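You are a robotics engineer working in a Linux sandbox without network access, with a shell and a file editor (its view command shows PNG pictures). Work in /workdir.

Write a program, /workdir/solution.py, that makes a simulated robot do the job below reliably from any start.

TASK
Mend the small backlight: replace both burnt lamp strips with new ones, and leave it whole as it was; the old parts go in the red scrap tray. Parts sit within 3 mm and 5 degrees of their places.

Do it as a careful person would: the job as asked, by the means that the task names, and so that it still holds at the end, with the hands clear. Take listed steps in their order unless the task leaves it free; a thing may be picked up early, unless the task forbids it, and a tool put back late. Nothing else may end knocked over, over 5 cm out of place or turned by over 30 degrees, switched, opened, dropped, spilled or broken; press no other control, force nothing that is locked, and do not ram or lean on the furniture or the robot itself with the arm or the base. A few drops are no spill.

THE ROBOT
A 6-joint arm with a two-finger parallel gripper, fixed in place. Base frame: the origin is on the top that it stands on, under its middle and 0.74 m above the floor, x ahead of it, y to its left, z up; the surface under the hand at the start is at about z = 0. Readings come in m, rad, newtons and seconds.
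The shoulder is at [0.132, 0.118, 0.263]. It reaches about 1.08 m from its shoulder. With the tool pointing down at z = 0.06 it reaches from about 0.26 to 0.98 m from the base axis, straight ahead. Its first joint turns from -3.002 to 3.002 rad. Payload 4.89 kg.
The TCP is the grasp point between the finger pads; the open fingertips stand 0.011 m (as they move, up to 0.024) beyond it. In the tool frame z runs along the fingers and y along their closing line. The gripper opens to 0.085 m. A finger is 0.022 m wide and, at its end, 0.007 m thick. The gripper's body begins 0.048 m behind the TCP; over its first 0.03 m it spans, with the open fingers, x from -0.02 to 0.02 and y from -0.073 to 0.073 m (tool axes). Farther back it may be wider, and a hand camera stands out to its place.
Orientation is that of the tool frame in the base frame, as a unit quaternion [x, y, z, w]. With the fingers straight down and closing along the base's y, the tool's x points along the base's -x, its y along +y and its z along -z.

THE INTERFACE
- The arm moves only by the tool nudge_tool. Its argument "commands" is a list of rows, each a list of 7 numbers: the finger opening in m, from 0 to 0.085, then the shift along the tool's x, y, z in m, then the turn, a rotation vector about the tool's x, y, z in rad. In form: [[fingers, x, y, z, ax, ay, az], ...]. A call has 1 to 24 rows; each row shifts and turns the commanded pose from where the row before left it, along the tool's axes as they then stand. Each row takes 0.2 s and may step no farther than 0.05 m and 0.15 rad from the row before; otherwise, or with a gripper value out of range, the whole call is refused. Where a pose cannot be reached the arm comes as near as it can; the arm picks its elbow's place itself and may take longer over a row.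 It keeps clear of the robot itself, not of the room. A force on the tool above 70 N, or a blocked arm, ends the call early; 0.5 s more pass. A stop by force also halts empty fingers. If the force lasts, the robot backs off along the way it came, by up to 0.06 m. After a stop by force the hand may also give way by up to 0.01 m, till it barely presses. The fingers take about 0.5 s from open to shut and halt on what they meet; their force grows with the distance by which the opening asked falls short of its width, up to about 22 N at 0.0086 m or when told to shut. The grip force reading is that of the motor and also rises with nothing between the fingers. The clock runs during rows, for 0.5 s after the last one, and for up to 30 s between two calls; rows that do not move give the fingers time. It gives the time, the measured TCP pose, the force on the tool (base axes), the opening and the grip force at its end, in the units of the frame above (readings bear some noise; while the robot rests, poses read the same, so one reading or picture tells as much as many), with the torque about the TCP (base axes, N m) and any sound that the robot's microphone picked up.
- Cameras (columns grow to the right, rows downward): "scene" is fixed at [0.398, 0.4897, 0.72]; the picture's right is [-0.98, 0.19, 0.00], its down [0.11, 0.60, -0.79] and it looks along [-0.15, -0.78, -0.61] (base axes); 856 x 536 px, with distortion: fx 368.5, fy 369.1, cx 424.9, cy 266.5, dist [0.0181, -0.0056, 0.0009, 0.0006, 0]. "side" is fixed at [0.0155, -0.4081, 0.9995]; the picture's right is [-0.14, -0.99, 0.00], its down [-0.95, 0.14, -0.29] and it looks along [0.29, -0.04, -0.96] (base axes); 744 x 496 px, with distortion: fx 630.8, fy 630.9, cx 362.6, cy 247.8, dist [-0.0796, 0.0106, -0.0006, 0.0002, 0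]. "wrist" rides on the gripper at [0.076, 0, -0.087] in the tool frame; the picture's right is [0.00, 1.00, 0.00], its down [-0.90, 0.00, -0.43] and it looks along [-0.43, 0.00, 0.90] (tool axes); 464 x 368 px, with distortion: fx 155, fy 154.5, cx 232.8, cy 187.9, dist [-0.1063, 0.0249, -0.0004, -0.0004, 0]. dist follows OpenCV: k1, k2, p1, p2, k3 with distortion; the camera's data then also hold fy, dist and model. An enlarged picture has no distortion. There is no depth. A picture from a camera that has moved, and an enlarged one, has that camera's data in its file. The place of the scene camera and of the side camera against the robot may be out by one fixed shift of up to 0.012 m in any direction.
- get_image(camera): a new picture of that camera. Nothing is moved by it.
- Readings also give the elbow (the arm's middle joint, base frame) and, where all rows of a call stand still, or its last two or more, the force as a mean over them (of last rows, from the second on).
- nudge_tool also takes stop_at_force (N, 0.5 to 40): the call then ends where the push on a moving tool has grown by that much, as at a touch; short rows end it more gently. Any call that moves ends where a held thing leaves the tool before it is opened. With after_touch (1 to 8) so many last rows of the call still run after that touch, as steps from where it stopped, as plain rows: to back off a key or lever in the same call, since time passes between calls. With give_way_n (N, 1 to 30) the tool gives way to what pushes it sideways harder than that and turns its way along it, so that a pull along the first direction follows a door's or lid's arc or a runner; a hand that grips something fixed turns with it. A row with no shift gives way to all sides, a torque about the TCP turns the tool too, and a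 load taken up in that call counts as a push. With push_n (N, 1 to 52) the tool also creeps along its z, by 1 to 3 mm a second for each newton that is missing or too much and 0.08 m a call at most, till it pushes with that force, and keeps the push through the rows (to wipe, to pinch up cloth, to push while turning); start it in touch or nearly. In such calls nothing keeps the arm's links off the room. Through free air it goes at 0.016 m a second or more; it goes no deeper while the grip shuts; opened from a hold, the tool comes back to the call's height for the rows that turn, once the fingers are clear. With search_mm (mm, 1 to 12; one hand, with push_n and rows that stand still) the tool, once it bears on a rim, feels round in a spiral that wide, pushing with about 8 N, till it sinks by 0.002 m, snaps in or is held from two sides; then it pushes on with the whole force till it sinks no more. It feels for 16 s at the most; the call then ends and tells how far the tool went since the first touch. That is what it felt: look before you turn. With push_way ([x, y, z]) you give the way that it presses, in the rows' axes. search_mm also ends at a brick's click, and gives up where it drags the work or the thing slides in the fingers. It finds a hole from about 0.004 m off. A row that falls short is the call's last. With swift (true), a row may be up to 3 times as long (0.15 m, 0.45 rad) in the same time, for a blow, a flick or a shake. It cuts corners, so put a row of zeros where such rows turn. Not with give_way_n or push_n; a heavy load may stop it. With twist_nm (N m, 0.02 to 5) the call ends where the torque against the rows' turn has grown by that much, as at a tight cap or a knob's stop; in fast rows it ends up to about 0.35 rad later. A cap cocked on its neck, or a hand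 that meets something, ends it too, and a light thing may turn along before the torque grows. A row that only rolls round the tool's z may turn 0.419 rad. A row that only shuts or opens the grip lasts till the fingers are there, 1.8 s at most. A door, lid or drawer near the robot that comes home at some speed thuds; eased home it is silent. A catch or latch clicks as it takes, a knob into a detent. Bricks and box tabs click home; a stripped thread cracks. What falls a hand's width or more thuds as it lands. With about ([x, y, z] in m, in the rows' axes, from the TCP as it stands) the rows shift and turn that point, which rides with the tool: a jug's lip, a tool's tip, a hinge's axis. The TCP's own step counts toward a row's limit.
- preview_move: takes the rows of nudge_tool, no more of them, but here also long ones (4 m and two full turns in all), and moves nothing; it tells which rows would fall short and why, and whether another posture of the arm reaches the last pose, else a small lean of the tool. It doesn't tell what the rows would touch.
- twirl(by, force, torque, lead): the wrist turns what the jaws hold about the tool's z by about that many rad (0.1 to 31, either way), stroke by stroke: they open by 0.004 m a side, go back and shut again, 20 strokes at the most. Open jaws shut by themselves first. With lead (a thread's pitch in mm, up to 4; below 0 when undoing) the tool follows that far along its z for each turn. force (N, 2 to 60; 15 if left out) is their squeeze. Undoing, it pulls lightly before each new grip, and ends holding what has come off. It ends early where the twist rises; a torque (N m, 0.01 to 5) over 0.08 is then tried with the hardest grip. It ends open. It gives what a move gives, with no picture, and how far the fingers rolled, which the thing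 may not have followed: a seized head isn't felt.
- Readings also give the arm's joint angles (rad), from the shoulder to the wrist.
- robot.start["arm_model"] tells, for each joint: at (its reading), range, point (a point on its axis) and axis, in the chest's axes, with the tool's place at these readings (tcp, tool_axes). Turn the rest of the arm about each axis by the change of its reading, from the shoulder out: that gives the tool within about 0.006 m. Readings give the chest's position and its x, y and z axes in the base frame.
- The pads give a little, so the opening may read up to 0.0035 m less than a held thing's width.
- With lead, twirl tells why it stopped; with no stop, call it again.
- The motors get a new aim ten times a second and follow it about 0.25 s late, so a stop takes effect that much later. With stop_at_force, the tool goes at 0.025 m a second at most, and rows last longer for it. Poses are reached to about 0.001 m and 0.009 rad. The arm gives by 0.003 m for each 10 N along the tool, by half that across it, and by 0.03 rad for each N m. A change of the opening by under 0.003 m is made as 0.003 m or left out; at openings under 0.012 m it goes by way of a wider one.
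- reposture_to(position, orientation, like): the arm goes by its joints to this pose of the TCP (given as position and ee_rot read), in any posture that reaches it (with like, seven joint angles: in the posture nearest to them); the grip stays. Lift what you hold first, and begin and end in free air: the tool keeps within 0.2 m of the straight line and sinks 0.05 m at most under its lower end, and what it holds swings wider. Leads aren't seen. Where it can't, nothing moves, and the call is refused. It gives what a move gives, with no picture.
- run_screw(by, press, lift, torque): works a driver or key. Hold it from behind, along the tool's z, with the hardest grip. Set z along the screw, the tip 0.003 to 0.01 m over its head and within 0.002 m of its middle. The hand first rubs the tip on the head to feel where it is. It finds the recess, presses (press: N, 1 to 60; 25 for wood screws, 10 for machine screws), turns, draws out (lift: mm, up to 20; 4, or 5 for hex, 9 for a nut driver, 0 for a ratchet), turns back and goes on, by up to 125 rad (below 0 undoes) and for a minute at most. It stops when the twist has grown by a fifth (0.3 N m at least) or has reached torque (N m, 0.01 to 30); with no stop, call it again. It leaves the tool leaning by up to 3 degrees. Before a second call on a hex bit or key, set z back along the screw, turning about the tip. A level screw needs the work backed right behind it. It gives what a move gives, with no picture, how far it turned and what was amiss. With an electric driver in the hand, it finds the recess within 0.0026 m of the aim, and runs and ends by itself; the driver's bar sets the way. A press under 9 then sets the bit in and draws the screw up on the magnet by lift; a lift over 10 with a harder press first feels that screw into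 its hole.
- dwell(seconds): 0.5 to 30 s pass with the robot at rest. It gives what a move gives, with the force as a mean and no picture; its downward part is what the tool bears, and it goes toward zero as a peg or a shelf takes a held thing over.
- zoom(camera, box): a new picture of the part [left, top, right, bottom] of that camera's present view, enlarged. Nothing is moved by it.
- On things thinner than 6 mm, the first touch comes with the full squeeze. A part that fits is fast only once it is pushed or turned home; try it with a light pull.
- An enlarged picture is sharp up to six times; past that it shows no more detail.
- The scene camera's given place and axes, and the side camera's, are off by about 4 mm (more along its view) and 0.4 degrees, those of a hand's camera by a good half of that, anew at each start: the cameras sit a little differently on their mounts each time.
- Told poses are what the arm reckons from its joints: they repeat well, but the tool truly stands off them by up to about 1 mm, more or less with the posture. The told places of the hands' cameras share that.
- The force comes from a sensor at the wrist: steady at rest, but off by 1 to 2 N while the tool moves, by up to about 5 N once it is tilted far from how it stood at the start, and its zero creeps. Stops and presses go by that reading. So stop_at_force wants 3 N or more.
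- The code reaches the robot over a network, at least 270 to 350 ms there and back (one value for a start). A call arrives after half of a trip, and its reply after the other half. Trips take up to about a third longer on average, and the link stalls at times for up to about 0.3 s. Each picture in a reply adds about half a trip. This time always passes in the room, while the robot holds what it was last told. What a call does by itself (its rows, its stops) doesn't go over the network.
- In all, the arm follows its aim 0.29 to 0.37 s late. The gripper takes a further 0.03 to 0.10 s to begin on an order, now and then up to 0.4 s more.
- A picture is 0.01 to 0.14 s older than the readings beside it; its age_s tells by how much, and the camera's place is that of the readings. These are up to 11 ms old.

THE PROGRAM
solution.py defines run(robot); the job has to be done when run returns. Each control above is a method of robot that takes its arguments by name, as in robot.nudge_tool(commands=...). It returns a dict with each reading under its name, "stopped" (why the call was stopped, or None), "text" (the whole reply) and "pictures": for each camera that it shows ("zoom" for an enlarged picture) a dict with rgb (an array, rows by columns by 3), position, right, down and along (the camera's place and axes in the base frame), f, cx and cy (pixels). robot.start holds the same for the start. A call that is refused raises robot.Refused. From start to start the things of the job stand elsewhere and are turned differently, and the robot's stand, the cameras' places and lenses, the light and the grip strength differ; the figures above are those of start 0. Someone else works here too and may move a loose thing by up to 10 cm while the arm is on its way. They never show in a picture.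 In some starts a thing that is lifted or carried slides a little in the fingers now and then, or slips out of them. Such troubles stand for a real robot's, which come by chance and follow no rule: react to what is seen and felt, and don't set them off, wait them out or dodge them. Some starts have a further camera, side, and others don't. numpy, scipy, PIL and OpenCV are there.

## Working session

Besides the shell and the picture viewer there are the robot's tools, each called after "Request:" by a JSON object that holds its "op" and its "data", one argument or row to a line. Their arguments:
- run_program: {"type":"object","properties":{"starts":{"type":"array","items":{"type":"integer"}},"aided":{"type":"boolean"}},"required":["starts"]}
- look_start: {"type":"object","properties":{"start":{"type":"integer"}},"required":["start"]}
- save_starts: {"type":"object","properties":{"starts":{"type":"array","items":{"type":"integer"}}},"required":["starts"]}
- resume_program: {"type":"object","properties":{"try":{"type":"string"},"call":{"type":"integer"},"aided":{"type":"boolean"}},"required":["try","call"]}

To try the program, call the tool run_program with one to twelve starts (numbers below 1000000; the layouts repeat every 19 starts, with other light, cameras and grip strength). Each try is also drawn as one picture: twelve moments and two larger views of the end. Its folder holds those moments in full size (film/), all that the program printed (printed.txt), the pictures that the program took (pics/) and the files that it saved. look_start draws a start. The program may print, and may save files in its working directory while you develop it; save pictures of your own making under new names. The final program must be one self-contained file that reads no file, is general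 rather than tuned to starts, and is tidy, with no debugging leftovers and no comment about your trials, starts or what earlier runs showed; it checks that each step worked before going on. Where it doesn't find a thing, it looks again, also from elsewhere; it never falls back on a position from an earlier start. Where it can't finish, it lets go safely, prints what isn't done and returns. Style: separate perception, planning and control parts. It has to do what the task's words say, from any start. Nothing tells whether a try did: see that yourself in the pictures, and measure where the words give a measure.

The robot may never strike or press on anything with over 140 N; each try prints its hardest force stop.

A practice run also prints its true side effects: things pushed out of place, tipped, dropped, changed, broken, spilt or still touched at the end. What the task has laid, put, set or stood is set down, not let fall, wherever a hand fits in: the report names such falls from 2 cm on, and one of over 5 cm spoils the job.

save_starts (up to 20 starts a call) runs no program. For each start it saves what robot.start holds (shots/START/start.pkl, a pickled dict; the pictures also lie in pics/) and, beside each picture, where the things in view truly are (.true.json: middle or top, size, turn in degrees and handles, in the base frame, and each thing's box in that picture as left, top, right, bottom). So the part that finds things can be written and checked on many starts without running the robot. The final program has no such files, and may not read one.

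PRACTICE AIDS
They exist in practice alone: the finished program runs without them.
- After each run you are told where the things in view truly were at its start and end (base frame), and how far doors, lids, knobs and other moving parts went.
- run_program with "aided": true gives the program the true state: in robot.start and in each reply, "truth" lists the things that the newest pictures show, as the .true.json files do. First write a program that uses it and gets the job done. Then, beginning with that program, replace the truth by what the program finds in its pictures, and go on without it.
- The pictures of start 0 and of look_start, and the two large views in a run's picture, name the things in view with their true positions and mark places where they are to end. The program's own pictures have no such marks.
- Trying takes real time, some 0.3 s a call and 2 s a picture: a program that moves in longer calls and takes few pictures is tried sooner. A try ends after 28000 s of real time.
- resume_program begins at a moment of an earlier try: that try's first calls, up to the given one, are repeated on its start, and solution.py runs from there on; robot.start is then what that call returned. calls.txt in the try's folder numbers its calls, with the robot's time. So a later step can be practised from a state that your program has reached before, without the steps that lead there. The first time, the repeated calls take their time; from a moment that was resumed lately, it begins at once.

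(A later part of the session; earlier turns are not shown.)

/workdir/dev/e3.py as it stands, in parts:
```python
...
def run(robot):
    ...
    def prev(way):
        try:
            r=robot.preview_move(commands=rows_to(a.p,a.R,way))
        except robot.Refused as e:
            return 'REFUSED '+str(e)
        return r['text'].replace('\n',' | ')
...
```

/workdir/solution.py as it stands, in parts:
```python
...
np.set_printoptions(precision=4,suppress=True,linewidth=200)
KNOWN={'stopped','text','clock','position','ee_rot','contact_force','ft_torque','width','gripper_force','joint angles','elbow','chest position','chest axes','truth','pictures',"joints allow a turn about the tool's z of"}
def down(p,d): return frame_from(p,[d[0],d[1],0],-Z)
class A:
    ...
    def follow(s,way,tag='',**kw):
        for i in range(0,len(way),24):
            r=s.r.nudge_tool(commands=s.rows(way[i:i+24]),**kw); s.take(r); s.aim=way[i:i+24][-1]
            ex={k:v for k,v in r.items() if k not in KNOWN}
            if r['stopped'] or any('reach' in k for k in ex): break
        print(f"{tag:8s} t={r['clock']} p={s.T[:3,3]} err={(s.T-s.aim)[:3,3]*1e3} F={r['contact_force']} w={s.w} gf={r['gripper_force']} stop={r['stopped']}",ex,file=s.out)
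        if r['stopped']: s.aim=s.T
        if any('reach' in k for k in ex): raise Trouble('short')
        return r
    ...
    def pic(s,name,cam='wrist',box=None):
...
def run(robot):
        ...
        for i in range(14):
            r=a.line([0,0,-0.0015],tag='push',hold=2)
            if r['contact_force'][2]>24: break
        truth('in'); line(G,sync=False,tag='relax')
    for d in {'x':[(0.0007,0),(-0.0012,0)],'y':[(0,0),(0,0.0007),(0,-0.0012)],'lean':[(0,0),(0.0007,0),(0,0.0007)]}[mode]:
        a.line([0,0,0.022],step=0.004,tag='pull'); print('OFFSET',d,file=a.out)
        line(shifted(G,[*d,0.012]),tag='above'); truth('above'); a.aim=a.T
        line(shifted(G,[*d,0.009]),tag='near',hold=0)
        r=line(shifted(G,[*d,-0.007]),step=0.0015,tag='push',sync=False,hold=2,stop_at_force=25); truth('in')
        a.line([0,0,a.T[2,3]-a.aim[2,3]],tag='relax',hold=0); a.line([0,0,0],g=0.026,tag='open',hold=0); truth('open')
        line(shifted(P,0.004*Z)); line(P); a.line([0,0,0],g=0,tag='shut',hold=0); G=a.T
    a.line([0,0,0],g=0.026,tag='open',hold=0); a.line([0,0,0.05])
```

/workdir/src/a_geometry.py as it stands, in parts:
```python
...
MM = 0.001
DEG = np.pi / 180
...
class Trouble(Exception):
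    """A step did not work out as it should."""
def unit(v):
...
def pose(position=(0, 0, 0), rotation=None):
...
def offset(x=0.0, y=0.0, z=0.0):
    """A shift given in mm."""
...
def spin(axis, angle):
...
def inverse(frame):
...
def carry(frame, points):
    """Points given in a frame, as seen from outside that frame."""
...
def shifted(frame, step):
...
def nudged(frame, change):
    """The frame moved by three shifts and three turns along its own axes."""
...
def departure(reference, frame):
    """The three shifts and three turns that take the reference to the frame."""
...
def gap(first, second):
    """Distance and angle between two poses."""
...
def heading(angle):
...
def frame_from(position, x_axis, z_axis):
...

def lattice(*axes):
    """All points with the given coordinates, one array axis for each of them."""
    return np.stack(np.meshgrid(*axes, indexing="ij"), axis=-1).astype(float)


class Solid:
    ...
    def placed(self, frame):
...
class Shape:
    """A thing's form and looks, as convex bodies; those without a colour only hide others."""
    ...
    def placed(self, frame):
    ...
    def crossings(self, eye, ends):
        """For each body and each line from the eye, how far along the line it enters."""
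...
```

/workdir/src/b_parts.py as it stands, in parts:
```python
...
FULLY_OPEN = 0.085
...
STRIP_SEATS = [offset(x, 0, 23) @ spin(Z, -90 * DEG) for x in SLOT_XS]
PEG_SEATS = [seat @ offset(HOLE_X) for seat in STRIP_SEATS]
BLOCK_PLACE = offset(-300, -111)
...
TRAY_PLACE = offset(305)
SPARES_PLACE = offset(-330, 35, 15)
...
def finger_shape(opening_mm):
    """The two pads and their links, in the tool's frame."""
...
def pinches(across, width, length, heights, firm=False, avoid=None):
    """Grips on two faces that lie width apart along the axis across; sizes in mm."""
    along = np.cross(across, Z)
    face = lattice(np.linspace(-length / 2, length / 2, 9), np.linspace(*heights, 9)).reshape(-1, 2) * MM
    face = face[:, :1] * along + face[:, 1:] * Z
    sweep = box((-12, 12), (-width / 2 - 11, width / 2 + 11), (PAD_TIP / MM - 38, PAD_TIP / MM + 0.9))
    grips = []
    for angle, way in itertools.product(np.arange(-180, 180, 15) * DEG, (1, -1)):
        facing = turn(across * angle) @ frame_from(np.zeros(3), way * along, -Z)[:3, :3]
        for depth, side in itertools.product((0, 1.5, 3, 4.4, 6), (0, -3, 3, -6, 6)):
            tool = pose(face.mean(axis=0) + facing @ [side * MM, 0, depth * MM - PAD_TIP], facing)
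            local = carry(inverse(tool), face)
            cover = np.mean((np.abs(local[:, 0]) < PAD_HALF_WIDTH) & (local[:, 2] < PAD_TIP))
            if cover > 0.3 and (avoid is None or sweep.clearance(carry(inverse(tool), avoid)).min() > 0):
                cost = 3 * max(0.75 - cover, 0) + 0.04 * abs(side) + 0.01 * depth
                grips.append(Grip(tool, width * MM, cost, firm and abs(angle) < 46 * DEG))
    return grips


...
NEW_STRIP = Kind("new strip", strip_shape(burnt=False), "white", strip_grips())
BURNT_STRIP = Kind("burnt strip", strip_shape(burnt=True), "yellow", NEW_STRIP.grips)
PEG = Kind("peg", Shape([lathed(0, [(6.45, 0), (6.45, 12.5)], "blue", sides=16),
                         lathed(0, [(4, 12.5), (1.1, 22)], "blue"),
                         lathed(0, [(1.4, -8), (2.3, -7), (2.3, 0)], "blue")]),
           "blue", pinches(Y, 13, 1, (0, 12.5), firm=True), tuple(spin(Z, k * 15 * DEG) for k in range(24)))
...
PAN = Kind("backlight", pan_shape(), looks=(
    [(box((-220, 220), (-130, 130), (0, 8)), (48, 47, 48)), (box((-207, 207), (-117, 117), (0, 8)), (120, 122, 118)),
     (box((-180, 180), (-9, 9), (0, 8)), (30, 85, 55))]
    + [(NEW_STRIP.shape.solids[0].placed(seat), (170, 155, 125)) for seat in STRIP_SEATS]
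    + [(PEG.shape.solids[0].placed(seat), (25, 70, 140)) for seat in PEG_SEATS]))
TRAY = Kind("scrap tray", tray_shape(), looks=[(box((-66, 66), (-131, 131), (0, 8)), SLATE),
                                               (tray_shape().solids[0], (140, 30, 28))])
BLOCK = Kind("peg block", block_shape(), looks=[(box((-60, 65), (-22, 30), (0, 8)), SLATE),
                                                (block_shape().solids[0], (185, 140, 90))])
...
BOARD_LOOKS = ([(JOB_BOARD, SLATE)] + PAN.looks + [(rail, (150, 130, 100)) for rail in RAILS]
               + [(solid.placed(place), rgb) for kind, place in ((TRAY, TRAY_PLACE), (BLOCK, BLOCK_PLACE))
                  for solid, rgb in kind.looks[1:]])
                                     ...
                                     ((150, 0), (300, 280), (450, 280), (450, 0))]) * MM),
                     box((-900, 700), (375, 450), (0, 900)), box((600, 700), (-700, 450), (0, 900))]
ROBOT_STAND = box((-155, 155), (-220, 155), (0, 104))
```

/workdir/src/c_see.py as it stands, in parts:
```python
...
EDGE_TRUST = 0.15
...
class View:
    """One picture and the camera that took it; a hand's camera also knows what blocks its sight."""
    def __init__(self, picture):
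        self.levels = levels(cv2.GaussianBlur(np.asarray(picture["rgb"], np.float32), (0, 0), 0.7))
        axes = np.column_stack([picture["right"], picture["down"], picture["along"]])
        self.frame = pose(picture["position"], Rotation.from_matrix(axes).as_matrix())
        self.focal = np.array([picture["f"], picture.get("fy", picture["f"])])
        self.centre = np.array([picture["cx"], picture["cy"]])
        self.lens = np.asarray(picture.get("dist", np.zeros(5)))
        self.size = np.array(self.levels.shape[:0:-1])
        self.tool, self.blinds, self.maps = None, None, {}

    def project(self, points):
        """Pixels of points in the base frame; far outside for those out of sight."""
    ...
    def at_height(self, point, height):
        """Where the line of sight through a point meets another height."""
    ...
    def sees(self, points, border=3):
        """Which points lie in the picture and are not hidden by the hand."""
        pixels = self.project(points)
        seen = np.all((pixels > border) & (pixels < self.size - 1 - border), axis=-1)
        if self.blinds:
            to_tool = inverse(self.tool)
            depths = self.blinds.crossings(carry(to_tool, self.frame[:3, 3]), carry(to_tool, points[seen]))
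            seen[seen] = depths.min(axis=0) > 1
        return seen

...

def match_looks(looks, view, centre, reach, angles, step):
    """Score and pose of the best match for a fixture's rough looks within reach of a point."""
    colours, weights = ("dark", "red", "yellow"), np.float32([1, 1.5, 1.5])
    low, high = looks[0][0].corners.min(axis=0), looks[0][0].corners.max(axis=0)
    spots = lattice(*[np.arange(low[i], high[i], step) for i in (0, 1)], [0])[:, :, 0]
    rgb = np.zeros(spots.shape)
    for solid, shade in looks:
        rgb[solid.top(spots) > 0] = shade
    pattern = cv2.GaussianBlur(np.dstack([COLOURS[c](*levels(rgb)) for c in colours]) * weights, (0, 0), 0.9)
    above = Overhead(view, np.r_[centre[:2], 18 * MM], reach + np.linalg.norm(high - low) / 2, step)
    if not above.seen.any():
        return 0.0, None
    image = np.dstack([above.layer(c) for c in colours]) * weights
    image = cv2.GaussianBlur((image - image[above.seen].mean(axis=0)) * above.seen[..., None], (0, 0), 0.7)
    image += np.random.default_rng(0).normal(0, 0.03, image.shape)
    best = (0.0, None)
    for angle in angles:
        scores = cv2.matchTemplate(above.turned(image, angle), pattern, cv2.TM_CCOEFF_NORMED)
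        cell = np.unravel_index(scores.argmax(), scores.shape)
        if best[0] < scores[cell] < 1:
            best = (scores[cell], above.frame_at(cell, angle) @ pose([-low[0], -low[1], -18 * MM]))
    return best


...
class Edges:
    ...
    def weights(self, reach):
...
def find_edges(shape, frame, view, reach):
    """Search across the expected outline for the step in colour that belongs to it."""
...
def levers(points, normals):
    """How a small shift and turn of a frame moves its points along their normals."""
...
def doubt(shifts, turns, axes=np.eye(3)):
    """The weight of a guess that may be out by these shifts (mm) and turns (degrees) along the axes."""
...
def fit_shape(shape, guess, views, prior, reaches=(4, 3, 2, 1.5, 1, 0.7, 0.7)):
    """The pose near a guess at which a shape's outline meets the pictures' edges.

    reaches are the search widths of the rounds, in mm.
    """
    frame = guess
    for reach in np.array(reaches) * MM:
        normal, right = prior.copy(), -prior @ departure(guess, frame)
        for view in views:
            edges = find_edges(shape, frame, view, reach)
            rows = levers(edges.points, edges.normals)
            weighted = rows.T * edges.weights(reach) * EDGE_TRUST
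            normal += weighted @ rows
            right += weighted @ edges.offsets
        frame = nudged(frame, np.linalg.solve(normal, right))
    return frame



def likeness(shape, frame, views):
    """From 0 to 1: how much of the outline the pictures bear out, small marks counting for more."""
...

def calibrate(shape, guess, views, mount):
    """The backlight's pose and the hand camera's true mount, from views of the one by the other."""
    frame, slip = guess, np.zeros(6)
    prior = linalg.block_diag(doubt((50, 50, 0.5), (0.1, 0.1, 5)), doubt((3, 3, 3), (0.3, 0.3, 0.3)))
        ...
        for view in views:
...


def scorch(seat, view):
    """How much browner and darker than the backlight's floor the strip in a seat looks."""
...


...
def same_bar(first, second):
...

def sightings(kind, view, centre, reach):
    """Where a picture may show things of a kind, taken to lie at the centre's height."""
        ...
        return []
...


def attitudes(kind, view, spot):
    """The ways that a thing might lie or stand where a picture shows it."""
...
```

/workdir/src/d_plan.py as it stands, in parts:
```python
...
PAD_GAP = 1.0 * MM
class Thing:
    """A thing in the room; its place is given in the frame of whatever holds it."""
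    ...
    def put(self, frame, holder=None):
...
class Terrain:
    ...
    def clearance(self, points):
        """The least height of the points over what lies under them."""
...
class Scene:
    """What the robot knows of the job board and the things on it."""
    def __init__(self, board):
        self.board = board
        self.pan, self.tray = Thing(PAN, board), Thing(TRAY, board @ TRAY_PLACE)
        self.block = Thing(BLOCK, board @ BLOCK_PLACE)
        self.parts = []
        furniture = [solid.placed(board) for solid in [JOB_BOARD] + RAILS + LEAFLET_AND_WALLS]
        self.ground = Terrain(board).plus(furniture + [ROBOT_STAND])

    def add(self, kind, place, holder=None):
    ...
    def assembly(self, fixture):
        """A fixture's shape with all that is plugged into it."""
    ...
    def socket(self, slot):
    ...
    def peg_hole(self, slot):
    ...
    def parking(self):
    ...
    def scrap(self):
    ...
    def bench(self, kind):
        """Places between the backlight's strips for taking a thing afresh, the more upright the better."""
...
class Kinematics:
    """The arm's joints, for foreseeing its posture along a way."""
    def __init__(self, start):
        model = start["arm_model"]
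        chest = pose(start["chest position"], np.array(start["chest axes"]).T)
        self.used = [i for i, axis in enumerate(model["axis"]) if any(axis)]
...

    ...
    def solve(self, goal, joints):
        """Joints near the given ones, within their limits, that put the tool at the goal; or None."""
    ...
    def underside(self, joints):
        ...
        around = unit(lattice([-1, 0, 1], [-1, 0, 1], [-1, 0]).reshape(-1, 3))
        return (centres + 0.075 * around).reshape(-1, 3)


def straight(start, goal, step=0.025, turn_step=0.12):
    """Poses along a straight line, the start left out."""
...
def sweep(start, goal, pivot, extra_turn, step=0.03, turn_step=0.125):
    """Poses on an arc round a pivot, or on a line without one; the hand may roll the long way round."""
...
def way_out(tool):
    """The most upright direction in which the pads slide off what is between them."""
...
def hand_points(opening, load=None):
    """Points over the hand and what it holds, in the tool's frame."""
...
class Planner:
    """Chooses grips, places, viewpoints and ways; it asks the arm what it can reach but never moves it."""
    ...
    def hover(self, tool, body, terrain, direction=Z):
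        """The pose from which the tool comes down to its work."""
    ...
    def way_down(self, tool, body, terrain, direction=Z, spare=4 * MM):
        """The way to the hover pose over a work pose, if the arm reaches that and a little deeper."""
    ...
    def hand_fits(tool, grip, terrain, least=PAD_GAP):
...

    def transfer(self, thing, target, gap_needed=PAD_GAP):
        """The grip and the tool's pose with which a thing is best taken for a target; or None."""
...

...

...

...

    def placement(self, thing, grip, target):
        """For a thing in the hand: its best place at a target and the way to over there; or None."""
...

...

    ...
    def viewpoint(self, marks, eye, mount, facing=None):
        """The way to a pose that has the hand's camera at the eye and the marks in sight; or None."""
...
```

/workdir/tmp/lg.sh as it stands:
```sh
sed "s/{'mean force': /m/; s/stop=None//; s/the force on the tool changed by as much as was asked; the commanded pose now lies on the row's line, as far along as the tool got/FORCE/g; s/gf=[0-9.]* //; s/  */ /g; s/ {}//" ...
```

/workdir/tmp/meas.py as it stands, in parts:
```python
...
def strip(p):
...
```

```bash
cd /workdir; grep -ho "'heard': '[^']*'" runs/*/log.txt | sort | uniq -c; python3 - <<'E'
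s=open('src/c_see.py').read()
s=s.replace('''        self.tool, self.blinds, self.maps = None, None, {}
''','''        self.told, self.blinds, self.maps = self.frame, None, {}
''')
s=s.replace('''        if self.blinds:
            to_tool = inverse(self.tool)
            depths = self.blinds.crossings(carry(to_tool, self.frame[:3, 3]), carry(to_tool, points[seen]))
            seen[seen] = depths.min(axis=0) > 1
''','''        if self.blinds:
            seen[seen] = self.blinds.crossings(self.frame[:3, 3], points[seen]).min(axis=0) > 1
''')
a=s.index('def calibrate'); b=s.index('def scorch')
s=s[:a]+'''def calibrate(shape, guess, views):
    """The backlight's pose, and how far the hand's camera sits from its told place."""
    frame, slip = guess, np.zeros(6)
    prior = linalg.block_diag(doubt((50, 50, 0.4), (0.1, 0.1, 5)), doubt((3, 3, 3), (0.3, 0.3, 0.3)))
    for reach in np.array([7, 6, 5, 4, 3, 2, 1.5, 1, 0.7, 0.7]) * MM:
        normal, right = prior.copy(), -prior @ np.r_[departure(guess, frame), slip]
        for view in views:
            edges, seen = find_edges(shape, frame, view, reach), inverse(view.frame) @ frame
            rows = np.hstack([levers(edges.points, edges.normals),
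                              -levers(carry(seen, edges.points), edges.normals @ seen[:3, :3].T)])
            weighted = rows.T * edges.weights(reach) * EDGE_TRUST / 5
            normal += weighted @ rows
            right += weighted @ edges.offsets
        change = np.linalg.solve(normal, right)
        frame, slip = nudged(frame, change[:6]), slip + change[6:]
        for view in views:
            view.frame = nudged(view.told, slip)
    return frame, slip


'''+s[b:]
open('src/c_see.py','w').write(s)
s=open('src/b_parts.py').read()
s=s.replace("abs(angle) < 46 * DEG","abs(angle) < 31 * DEG").replace("(375, 450), (0, 900)","(395, 450), (0, 900)")
open('src/b_parts.py','w').write(s)
s=open('src/d_plan.py').read()
s=s.replace("0.075 * around","0.068 * around")
open('src/d_plan.py','w').write(s)
s=open('src/a_geometry.py').read()
s=s.replace('''def lattice(''','''def yaw_of(frame):
    return np.arctan2(frame[1, 0], frame[0, 0])


def levelled(frame):
    """The frame set flat on the table."""
    return pose(frame[:3, 3] * [1, 1, 0]) @ spin(Z, yaw_of(frame))


def ring(centre, radius):
    """Points on a level circle."""
    return centre + radius * np.array([heading(angle) for angle in np.arange(12) * 30 * DEG])


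def lattice(''')
open('src/a_geometry.py','w').write(s)
E
cat > src/e_control.py <<'E'


# ======================================================================
# Control
# ======================================================================

MOST_ROWS = 24
HIGH_UP = 0.36
LIKE_ENOUGH = 0.45
TOUCH_FORCE = 6
PLUG_FORCE = 25
PULL_FORCE = 38

ON_TABLE = doubt((5, 5, 0.7), (0.1, 0.1, 2))
ANYHOW = doubt((10, 10, 10), (25, 8, 5))


class Arm:
    """Moves the tool and keeps the latest readings."""

    def __init__(self, robot):
        self.robot, self.kinematics = robot, Kinematics(robot.start)
        self.opening, self.heard = FULLY_OPEN, ""
        self.read(robot.start)
        self.aim = self.frame

    def read(self, reply):
        self.frame = pose(reply["position"], Rotation.from_quat(reply["ee_rot"]).as_matrix())
        self.joints = np.array(reply["joint angles"])[self.kinematics.used]
        self.width = reply["width"]
        self.heard += str(reply.get("heard", ""))

    def rows(self, start, way):
        return [[float(self.opening), *departure(a, b).tolist()] for a, b in zip([start] + way, way)]

    def can_follow(self, way):
        chosen = np.unique(np.linspace(0, len(way) - 1, MOST_ROWS).round().astype(int))
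        try:
            reply = self.robot.preview_move(commands=self.rows(self.frame, [way[i] for i in chosen]))
        except self.robot.Refused:
            return False
        return "every row is in reach" in reply["text"]

    def follow(self, way, force=None):
        """Go on from the last aim, stopping at a force if one is given; returns why it stopped, or None."""
        options = {"stop_at_force": force} if force else {}
        for first in range(0, len(way), MOST_ROWS):
            part = way[first:first + MOST_ROWS]
            reply = self.robot.nudge_tool(commands=self.rows(self.aim, part), **options)
            self.read(reply)
            self.aim = self.frame if reply["stopped"] else part[-1]
            if reply["stopped"]:
                return reply["stopped"]
        return None

    def move(self, way, force=None):
        """Go through free air and make sure of arriving."""
        self.aim = self.frame
        stopped = self.follow(way, force)
        distance, angle = gap(self.frame, way[-1])
        if stopped or distance > 10 * MM or angle > 3 * DEG:
            raise Trouble(f"the arm did not arrive ({stopped or 'it fell short'})")

    def move_to(self, goal, force=None, step=0.02):
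        self.move(straight(self.frame, goal, step) + [goal], force)

    def creep_to(self, goal, force):
        """Go on from the last aim in short rows, so that a touch is gentle."""
        return self.follow(straight(self.aim, goal, 1.5 * MM) + [goal] * 2, force)

    def ease_off(self):
        """Stop pressing down."""
        self.follow([shifted(self.aim, Z * (self.frame[2, 3] - self.aim[2, 3]))])

    def set_fingers(self, opening):
        self.opening = opening
        self.follow([self.aim])

    def holds(self, grip):
        return self.opening == 0 and -2.2 * MM < self.width - grip.width < 2.2 * MM

    def snapped(self):
        """Whether the last thing heard was a part going home."""
        return self.heard.rfind("snap") > self.heard.rfind("pop")


class Camera:
    """Takes enlarged pictures with the hand's camera."""

    def __init__(self, robot, arm):
        self.robot, self.arm = robot, arm
        self.lens = View(robot.start["pictures"]["wrist"])
        self.mount, self.slip = inverse(arm.frame) @ self.lens.frame, np.zeros(6)

    def fingers(self):
        return finger_shape(round(self.arm.width / MM)).placed(self.arm.frame)

    def zoom(self, marks):
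        """A view that takes in the given points, as far as the camera sees them."""
        self.lens.frame = nudged(self.arm.frame @ self.mount, self.slip)
        pixels = self.lens.project(marks)
        low = np.clip(pixels.min(axis=0) - 5, 0, self.lens.size - 40)
        high = np.clip(pixels.max(axis=0) + 5, low + 30, self.lens.size)
        reply = self.robot.zoom(camera="wrist", box=[int(edge) for edge in (*low, *high)])
        view = View(reply["pictures"]["zoom"])
        view.frame, view.blinds = nudged(view.told, self.slip), Shape(self.fingers())
        return view


class Lookout:
    """Takes the camera to where it can see things, and brings the scene up to date."""

    def __init__(self, camera, planner):
        self.camera, self.planner, self.arm, self.scene = camera, planner, planner.arm, planner.scene

    def look_from(self, marks, side_mm, facing=None):
        """Put the camera by the marks, at an offset along the job board's axes."""
        eye = marks.mean(axis=0) + self.scene.board[:3, :3] @ side_mm * MM
        way = self.planner.viewpoint(marks, eye, self.camera.mount, facing)
        if way is None:
            raise Trouble("there is no way to a viewpoint")
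        self.arm.opening = FULLY_OPEN
        self.arm.move(way + way[-1:])

    def overview(self, looks, guess, reach, turn_by):
        """Score and pose of a fixture's rough looks, seen from high up."""
        marks = carry(guess, looks[0][0].corners)
        self.look_from(marks, (0, -30, 440))
        view = self.camera.zoom(np.vstack([marks + step for step in ring(np.zeros(3), reach)]))
        angles = yaw_of(guess) + np.arange(-turn_by, turn_by + 1) * DEG
        return (*match_looks(looks, view, guess[:3, 3], reach, angles, 3 * MM), view)

    def calibrate(self):
        """Measure the backlight with the hand turned in several ways; returns the likeness."""
        pan, views = self.scene.pan, []
        for yaw, lean, side in ((-80, 0, (-20, -30, 190)), (0, 20, (0, -110, 250)), (80, 0, (20, -30, 190))):
            facing = pan.frame @ spin(X, lean * DEG) @ spin(Z, yaw * DEG) @ frame_from(np.zeros(3), -Y, -Z)
            spots = [(pan.frame @ seat @ offset(25))[:3, 3] for seat in STRIP_SEATS[1:3]]
            self.look_from(np.vstack([ring(spot, 0.03) for spot in spots]), side, facing)
            views += [self.camera.zoom(ring(spot, 0.075)) for spot in spots]
        shape = self.scene.assembly(pan)
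        frame, self.camera.slip = calibrate(shape, pan.frame, views)
        pan.put(frame)
        return likeness(shape, frame, views)

    def close_views(self, *points):
        """A wide and a tight view of what lies round some points."""
        return [self.camera.zoom(np.vstack([ring(point, radius) for point in points])) for radius in (0.1, 0.022)]

    def refit_fixture(self, fixture, views):
        score, frame = best_fit(self.scene.assembly(fixture), [levelled(fixture.frame)], views, ON_TABLE)
        fixture.lost = score < LIKE_ENOUGH
        if fixture.lost:
            raise Trouble(f"the {fixture.kind.name} is not where it was")
        fixture.put(frame)

    def refit_part(self, part, views, prior):
        score, frame = best_fit(part.kind.shape, [part.frame], views, prior, (5, 4, 3, 2))
        part.lost = score < LIKE_ENOUGH
        if part.lost:
            raise Trouble(f"a {part.kind.name} is not where it was expected")
        return frame

    def check_resting(self, part):
        """From the present pose, measure a part that is not in the hand; returns its pose."""
        views = self.close_views(part.frame[:3, 3])
        if part.holder:
            self.refit_fixture(part.holder, views)
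        turns = (3, 3, 0.1) if part.kind is PEG else (8, 2, 3)
        return self.refit_part(part, views, doubt((2, 2, 2), turns))

    def check_held(self, part, fixture, spot):
        """Measure how a part sits in the fingers and where the fixture under it is."""
        views = self.close_views(part.frame[:3, 3], spot)
        prior = doubt((1, 0.3, 2.5), (0.5, 3, 0.1 if part.kind is PEG else 1), inverse(part.place))
        part.put(self.refit_part(part, views, prior), self.arm)
        for view in views:
            view.blinds = Shape(self.camera.fingers() + part.kind.shape.placed(part.frame))
        self.refit_fixture(fixture, views)

    def find_fixture(self, fixture):
        """Find a fixture again that is no longer where it was."""
        score, frame, _ = self.overview(fixture.kind.looks, levelled(fixture.frame), 0.13, 35)
        if score < 0.5:
            raise Trouble(f"the {fixture.kind.name} cannot be found")
        fixture.put(frame)
        self.look_from(fixture.marks, (0, -40, 250))
        self.refit_fixture(fixture, [self.camera.zoom(fixture.marks)])

    def is_known(self, kind, view, spot):
        for part in self.scene.parts:
            if part.kind is kind and not part.lost:
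                seen = pose(view.at_height(carry(part.frame, (0, 0, 5 * MM)), spot[2, 3]), part.frame[:3, :3])
                if gap(seen, spot)[0] < 10 * MM if kind is PEG else same_bar(spot, seen):
                    return True
        return False

    def search(self, kind, centre, reach):
        """Yields the poses of parts of a kind round a point that the scene does not have."""
        centre = np.r_[centre[:2], 20 * MM]
        for side in ((80, -20), (-80, -20), (0, -100), (0, 40)):
            try:
                self.look_from(ring(centre, 0.6 * reach), (*side, 270))
            except Trouble:
                continue
            wide, hopes = self.camera.zoom(ring(centre, reach)), []
            for spot in [spot for spot in sightings(kind, wide, centre, reach) if not self.is_known(kind, wide, spot)][:4]:
                close = self.camera.zoom(carry(spot, kind.shape.corners * 1.15))
                score, frame = best_fit(kind.shape, attitudes(kind, close, spot), [close], ANYHOW)
                if score > 0.8 * LIKE_ENOUGH:
                    hopes.append((score, frame, close))
            for _, frame, close in sorted(hopes, key=lambda hope: -hope[0]):
                spot = frame_from(carry(frame, (0, 0, 7 * MM * (kind is PEG))), heading(yaw_of(frame)), Z)
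                if not self.is_known(kind, close, spot):
                    score, frame = self.second_look(kind, frame, spot, close)
                    if score > LIKE_ENOUGH:
                        yield frame

    def second_look(self, kind, frame, spot, first):
        """Likeness and pose of a part from a first view and one from its other side."""
        away = self.scene.board[:3, :3].T @ unit((spot[:3, 3] - first.frame[:3, 3]) * [1, 1, 0])
        marks = carry(frame, kind.shape.corners * 1.15)
        for side in (60 * away, 60 * np.cross(away, Z), -60 * np.cross(away, Z)):
            try:
                self.look_from(marks, side + 200 * Z)
            except Trouble:
                continue
            views = [first, self.camera.zoom(marks)]
            return best_fit(kind.shape, [frame] + attitudes(kind, first, spot), views, ANYHOW)
        return 0.0, frame

    def find_part(self, part):
        """Find a part again that has been moved or has slipped."""
        for reach in (0.17, 0.3):
            for frame in self.search(part.kind, part.frame[:3, 3], reach):
                part.put(frame)
                part.lost = False
                return
        raise Trouble(f"a {part.kind.name} cannot be found")


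class Handler:
    """Takes parts and leaves them at their targets."""

    def __init__(self, lookout):
        self.lookout, self.planner, self.arm, self.scene = lookout, lookout.planner, lookout.arm, lookout.scene
        self.part, self.grip = None, None

    def rise(self, load=None, force=None):
        """Draw the hand up to where it is free to travel."""
        body = hand_points(self.grip.width if load else self.arm.opening, load)
        direction = Z if load else way_out(self.arm.frame)
        terrain = self.scene.terrain(without=load)
        self.arm.move_to(self.planner.hover(self.arm.frame, body, terrain, direction), force, step=0.01)

    def take(self, part, grip, tool):
        arm, terrain = self.arm, self.scene.terrain()
        way = self.planner.way_down(tool, hand_points(max(grip.opening, arm.width)), terrain, way_out(tool))
        if way is None:
            raise Trouble(f"there is no way to a {part.kind.name}")
        arm.opening = grip.opening
        arm.move(way + way[-1:])
        expected, found = part.frame, self.lookout.check_resting(part)
        part.put(found, part.holder)
        distance, angle = gap(expected, found)
        if distance > 6 * MM or angle > 8 * DEG:
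            raise Trouble(f"a {part.kind.name} has been moved")
        tool = found @ inverse(expected) @ tool
        part.lost = True
        arm.move_to(shifted(tool, 10 * MM * way_out(tool)), TOUCH_FORCE)
        arm.move_to(tool, TOUCH_FORCE, step=3 * MM)
        arm.set_fingers(0)
        if not arm.holds(grip):
            raise Trouble(f"the fingers missed a {part.kind.name}")
        in_hand = inverse(arm.frame) @ found
        part.holder, part.place = arm, shifted(inverse(tool) @ found, (in_hand - inverse(tool) @ found)[:3, 3] * [1, 0, 1])
        self.part, self.grip, part.lost = part, grip, False
        self.rise(part, PULL_FORCE)
        self.check_hold()

    def check_hold(self):
        if not self.arm.holds(self.grip):
            raise Trouble(f"a {self.part.kind.name} has slipped from the fingers")

    def line_up(self, target):
        """Bring the held part over a place of the target; returns the place and the tool's pose there."""
        for _ in range(3):
            plan = self.planner.placement(self.part, self.grip, target)
            if plan is None:
                break
            place, way = plan
            planned = target.fixture.frame @ place @ inverse(self.part.place)
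            self.arm.move(way + way[-1:])
            self.check_hold()
            self.lookout.check_held(self.part, target.fixture, (target.fixture.frame @ place)[:3, 3])
            tool = target.fixture.frame @ place @ inverse(self.part.place)
            distance, angle = gap(planned, tool)
            if (distance < 5 * MM and angle < 4 * DEG
                    and self.planner.hand_fits(tool, self.grip, self.scene.terrain(without=self.part), 0.0)):
                return place, tool
        raise Trouble(f"a {self.part.kind.name} cannot be brought to the {target.fixture.kind.name} as it is held")

    def lower(self, target, tool):
        """Lower the held part into its place; tells whether it got there."""
        arm = self.arm
        for height in (5 * MM, 2 * MM) if target.depth else (4 * MM,):
            arm.move_to(shifted(tool, Z * (target.depth + height)), TOUCH_FORCE)
        arm.heard = ""
        beyond, force = (7 * MM, PLUG_FORCE) if target.snaps else (1.5 * MM, TOUCH_FORCE)
        arm.creep_to(shifted(tool, -Z * beyond), force)
        self.check_hold()
        home = arm.snapped() if target.snaps else arm.frame[2, 3] - tool[2, 3] < 3.5 * MM
        arm.ease_off()
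        return home

    def leave(self, target):
        """Put the held part at a target, let go and see that it stays there."""
        part = self.part
        for _ in range(4):
            place, tool = self.line_up(target)
            if self.lower(target, tool):
                break
            self.rise(part, PULL_FORCE)
        else:
            raise Trouble(f"a {part.kind.name} does not go into the {target.fixture.kind.name}")
        self.release()
        part.put(target.fixture.frame @ place, target.fixture if target.depth else None)
        self.rise()
        found = self.lookout.check_resting(part)
        distance, angle = gap(part.frame, found)
        if not target.depth:
            part.put(found)
        elif distance > 2.5 * MM or angle > 5 * DEG or (target.snaps and not self.arm.snapped()):
            part.put(found)
            raise Trouble(f"a {part.kind.name} does not sit right")

    def release(self):
        self.arm.set_fingers(max(self.arm.width + 8 * MM, self.grip.opening))
        self.part.put(self.part.frame)
        self.part = None

    def set_aside(self):
        """Set the held part down in a safe place, or else gently where the hand is."""
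        part = self.part
        for target in [self.scene.parking()] * (part.kind is PEG) + [self.scene.bench(part.kind)]:
            try:
                return self.leave(target)
            except Trouble:
                if not (self.part and self.arm.holds(self.grip)):
                    return None
        terrain = self.scene.terrain(without=part)
        drop = terrain.clearance(carry(self.arm.frame, hand_points(self.grip.width, part)))
        self.arm.creep_to(shifted(self.arm.frame, -Z * drop), TOUCH_FORCE)
        return None

    def get_clear(self):
        """After trouble: end with empty fingers, clear of everything."""
        if self.part and self.arm.holds(self.grip):
            self.set_aside()
        if self.part:
            self.part.lost = True
            self.release()
        elif self.arm.opening == 0:
            self.arm.set_fingers(min(max(self.arm.width + 8 * MM, 22 * MM), FULLY_OPEN))
        self.rise()
E
cat > src/f_job.py <<'E'


# ======================================================================
# The job
# ======================================================================

TRIES = 8


class Job:
    """The repair from the first look to the last."""

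    def __init__(self, robot):
        self.robot, self.arm = robot, Arm(robot)
        self.camera = Camera(robot, self.arm)
        self.scene = self.planner = self.lookout = self.handler = None
        self.to_do = ["find the backlight"]

    def adopt(self, board):
        self.scene = Scene(levelled(board))
        self.planner = Planner(self.scene, self.arm)
        self.lookout = Lookout(self.camera, self.planner)
        self.handler = Handler(self.lookout)

    def board_guesses(self):
        """Yields likely poses of the job board: from the first pictures, then with the arm elsewhere."""
        arm, pictures = self.arm, self.robot.start["pictures"]
        if arm.frame[2, 3] < HIGH_UP:
            arm.move_to(shifted(arm.frame, Z * (HIGH_UP - arm.frame[2, 3])))
        for bearing in (-60, -20, 20, None):
            matches = [match_looks(BOARD_LOOKS, View(picture), np.array([0.25, 0]), 0.7, np.arange(0, 360, 4) * DEG, 8 * MM)
                       for picture in pictures.values()]
            yield from (frame for score, frame in sorted(matches, key=lambda match: -match[0]) if score > 0.55)
            if bearing is not None:
                outward = heading(bearing * DEG)
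                goal = frame_from(arm.kinematics.pivot + 0.38 * outward + 0.45 * Z, -outward, -Z)
                arm.move(sweep(arm.frame, goal, arm.kinematics.pivot, 0))
                pictures = {name: self.robot.get_image(camera=name)["pictures"][name] for name in pictures}

    def survey(self):
        """Find the backlight and tell its burnt strips from the good ones; returns the strips and pegs."""
        for guess in self.board_guesses():
            try:
                self.adopt(guess)
                score, board, view = self.lookout.overview(BOARD_LOOKS, guess, 0.05, 6)
                if score < 0.6:
                    continue
                self.adopt(board)
                scorches = [scorch(board @ seat, view) for seat in STRIP_SEATS]
                kinds = [BURNT_STRIP if rank >= 2 else NEW_STRIP for rank in np.argsort(np.argsort(scorches))]
                strips = [self.scene.add(kind, seat, self.scene.pan) for kind, seat in zip(kinds, STRIP_SEATS)]
                pegs = [self.scene.add(PEG, seat, self.scene.pan) for seat in PEG_SEATS]
                if np.diff(sorted(scorches))[1] > 0.2 and self.lookout.calibrate() > LIKE_ENOUGH:
                    self.scene.settle()
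                    return strips, pegs
            except Trouble:
                continue
        raise Trouble("the backlight with its two burnt strips cannot be found")

    def find_spares(self):
        spares, centre = [], (self.scene.board @ SPARES_PLACE)[:3, 3]
        for reach in (0.2, 0.33):
            for frame in self.lookout.search(NEW_STRIP, centre, reach):
                spares.append(self.scene.add(NEW_STRIP, frame))
                if len(spares) == 2:
                    return spares
        raise Trouble("two new strips cannot be found")

    def next_move(self, parts, target):
        """One of the parts, where to take it next, and how; a part that lies badly goes by way of a stop."""
        stops = [target] + [self.scene.parking()] * (parts[0].kind is PEG) + [self.scene.bench(parts[0].kind)]
        for gap_needed, stop, part in itertools.product((PAD_GAP, -PAD_GAP), stops, parts):
            plan = self.planner.transfer(part, stop, gap_needed)
            if plan:
                return part, stop, plan
        parts[0].lost = True
        raise Trouble(f"there is no way to take a {parts[0].kind.name}")

    def bring(self, parts, target):
        """Get one of the parts to a target, whatever moves or slips meanwhile; returns that part."""
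        trouble = Trouble("a part could not be turned the right way up")
        for _ in range(TRIES):
            try:
                for fixture in (self.scene.pan, self.scene.tray, self.scene.block):
                    if fixture.lost:
                        self.lookout.find_fixture(fixture)
                for part in self.scene.parts:
                    if part.lost:
                        self.lookout.find_part(part)
                part, stop, plan = self.next_move(parts, target)
                self.handler.take(part, *plan)
                self.handler.leave(stop)
                if stop is target:
                    return part
                parts = [part]
            except Trouble as latest:
                trouble = latest
                self.handler.get_clear()
        raise trouble

    def mend(self):
        strips, pegs = self.survey()
        scene, slots = self.scene, [slot for slot, strip in enumerate(strips) if strip.kind is BURNT_STRIP]
        self.to_do = [f"{step} of strip {slot + 1}" for slot in slots for step in
                      ("take out the peg", "scrap the burnt one", "plug in the new one", "put back the peg")]
        spares = self.find_spares()
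        for slot in slots:
            for parts, target in (([pegs[slot]], scene.parking()), ([strips[slot]], scene.scrap()),
                                  (spares, scene.socket(slot)), ([pegs[slot]], scene.peg_hole(slot))):
                parts.remove(self.bring(parts, target))
                self.to_do.pop(0)

    def withdraw(self):
        if self.handler:
            self.handler.get_clear()
        self.arm.opening = FULLY_OPEN
        self.arm.move_to(shifted(self.arm.frame, Z * max(0.2 - self.arm.frame[2, 3], 0)))


def run(robot):
    job = Job(robot)
    for stage in (job.mend, job.withdraw):
        try:
            stage()
        except (Trouble, robot.Refused) as trouble:
            print(f"Stopped: {trouble}.")
    print("Not done: " + "; ".join(job.to_do) + "." if job.to_do else "The backlight is mended.")
E
python3 - <<'E'
s=open('/workdir/src/d_plan.py').read()
s=s.replace('''        self.board = board
        self.pan, self.tray = Thing(PAN, board), Thing(TRAY, board @ TRAY_PLACE)
        self.block = Thing(BLOCK, board @ BLOCK_PLACE)
        self.parts = []
        furniture''','''        self.pan, self.parts = Thing(PAN, board), []
        self.settle()

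    def settle(self):
        """Lay the rest of the job board out round the backlight."""
        self.board = board = levelled(self.pan.frame)
        self.tray, self.block = Thing(TRAY, board @ TRAY_PLACE), Thing(BLOCK, board @ BLOCK_PLACE)
        furniture''')
open('/workdir/src/d_plan.py','w').write(s)
E
cat > dev/shim.py <<'E'


# ---------------- development shim ----------------
import pickle, time as _time, traceback as _tb
np.set_printoptions(precision=1, suppress=True, linewidth=220)
_out = open('log.txt', 'w', buffering=1); _S = dict(clock=0, n=0, views=0, fits=[], job=None, truth=[], prev=0, t0=_time.time())
def _log(*a): print(f"{_S['clock']:6.1f} #{_S['n']:<3d}", *a, file=_out)
def _fr(F):
    j = _S['job']; B = inverse(j.scene.board) @ F if j and j.scene else F
    return f"[{B[0,3]*1e3:.1f} {B[1,3]*1e3:.1f} {B[2,3]*1e3:.1f} | yaw {yaw_of(B)/DEG:.1f} pitch {-np.arcsin(B[2,0])/DEG:.1f} roll {np.arctan2(B[2,1],B[2,2])/DEG:.1f}]"
class _Robot:
    def __init__(s, r): s.r = r; s.start = r.start; s.Refused = r.Refused
    def __getattr__(s, name):
        def call(**kw):
            _S['n'] += 1
            try: r = getattr(s.r, name)(**kw)
            except s.r.Refused as e: _log('REFUSED', name, str(e)[:200]); raise
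            _S['clock'] = r.get('clock', _S['clock'])
            if r.get('truth'): _S['truth'] = r['truth']
            if name == 'preview_move':
                if 'every row is in reach' not in r['text']: _log('  preview:', r['text'][:160].replace('\n', ' '))
            elif name == 'nudge_tool':
                T = pose(r['position'], Rotation.from_quat(r['ee_rot']).as_matrix())
                ex = [k[:40] for k in r if 'reach' in k]
                _log(f"  mv{len(kw['commands'])} g{kw['commands'][0][0]*1e3:.0f} f{kw.get('stop_at_force','-')}", _fr(T @ spin(X, np.pi)), 'F', np.array(r.get('mean force', r['contact_force'])), f"w{r['width']*1e3:.1f}", r.get('heard', ''), (r['stopped'] or '')[:70], *ex)
            return r
        return call
_vi = View.__init__
def _view_init(s, p):
    _vi(s, p); s.pic = dict(p); s.pic['rgb'] = cv2.imencode('.png', p['rgb'])[1]; s.pic = {k: v for k, v in s.pic.items()}
View.__init__ = _view_init
def _solids(sh): return None if sh is None else [(s.corners, s.colour, s.spacing) for s in sh.solids]
def _record(tag, shape, guesses, views, prior, score, frame, reaches=None):
    k = len(_S['fits']); _S['fits'].append(tag)
    name = next((x.name for x in (NEW_STRIP, BURNT_STRIP, PEG) if x.shape is shape), f'fixture{len(shape.solids)}')
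    pickle.dump(dict(name=name, shape=_solids(shape), guesses=guesses, prior=prior, score=score, frame=frame, reaches=reaches,
                     views=[(v.pic, v.frame, _solids(v.blinds)) for v in views], truth=_S['truth']), open(f'fit{k:03d}.pkl', 'wb'))
    d = departure(guesses[0], frame); t = ''
    c = carry(frame, (0, 0, 7 * MM if name == 'peg' else 2 * MM))
    near = [np.array(x['centre']) - c for x in _S['truth'] if 'centre' in x and x['name'].split()[-1] == name.split()[-1]]
    if near: t = f"truth-est {min(near, key=np.linalg.norm)*1e3}"
    _log(f' fit{k:03d} {tag} {name} n{len(guesses)} like {score:.2f}', _fr(frame), 'moved', d[:3] * 1e3, d[3:] / DEG, t)
_bf = best_fit
def best_fit(shape, guesses, views, prior, *a):
    score, frame = _bf(shape, guesses, views, prior, *a); _record('', shape, guesses, views, prior, score, frame, a); return score, frame
_cal = calibrate
def calibrate(shape, guess, views):
    frame, slip = _cal(shape, guess, views); _log('slip', slip[:3] * 1e3, slip[3:] * 1e3, 'pan', frame[:3, 3] * 1e3, yaw_of(frame) / DEG)
    _record('cal', shape, [guess], views, None, likeness(shape, frame, views), frame); return frame, slip
def _trace(owner, name, show=lambda a, r: ''):
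    f = getattr(owner, name) if owner else globals()[name]
    def g(*a, **k):
        t = _time.process_time()
        try: r = f(*a, **k)
        except Trouble as e: _log(f'{name} TROUBLE', e); raise
        _log(name, show(a, r), f'cpu{_time.process_time()-t:.1f}'); return r
    setattr(owner, name, g) if owner else globals().__setitem__(name, g)
_trace(None, 'match_looks', lambda a, r: (round(float(r[0]), 2), None if r[1] is None else (r[1][:2, 3] * 1e3, round(yaw_of(r[1]) / DEG))))
_trace(None, 'sightings', lambda a, r: [_fr(x).split(' pitch')[0] for x in r[:6]])
_trace(Planner, 'transfer', lambda a, r: (a[1].kind.name, a[2].fixture.kind.name, len(a[2].places), r and (round(r[0].cost, 2), r[0].width, _fr(r[1] @ spin(X, np.pi)))))
_trace(Planner, 'placement', lambda a, r: r and _fr(a[3].fixture.frame @ r[0]))
_trace(Handler, 'take'); _trace(Handler, 'leave'); _trace(Handler, 'lower', lambda a, r: (r, _fr(a[2] @ spin(X, np.pi)))); _trace(Handler, 'get_clear')
_trace(Lookout, 'find_part'); _trace(Lookout, 'find_fixture'); _trace(Lookout, 'look_from')
_trace(Job, 'bring', lambda a, r: f'DONE {r.kind.name} -> {a[2].fixture.kind.name} real {_time.time()-_S["t0"]:.0f}')
_sc = scorch
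def scorch(seat, view):
    r = _sc(seat, view); _log(f'scorch {r:.2f}'); return r
_ji = Job.__init__
def _job_init(s, robot): _ji(s, robot); _S['job'] = s
Job.__init__ = _job_init
_run = run
def run(robot):
    try: _run(_Robot(robot))
    except Exception: _log(_tb.format_exc()); print('CRASH', _tb.format_exc()[-600:])
    _log('END real', round(_time.time() - _S['t0']))
E
cat > build.sh <<'E'
cd /workdir; cat src/[a-f]_*.py > solution.py; [ "$1" = final ] || cat dev/shim.py $1 >> solution.py; python3 -m pyflakes solution.py 2>/dev/null; python3 -m py_compile solution.py; wc -l solution.py
E
sh build.sh
```

```text
     23 'heard': 'pop'
     19 'heard': 'snap'
1638 solution.py
```

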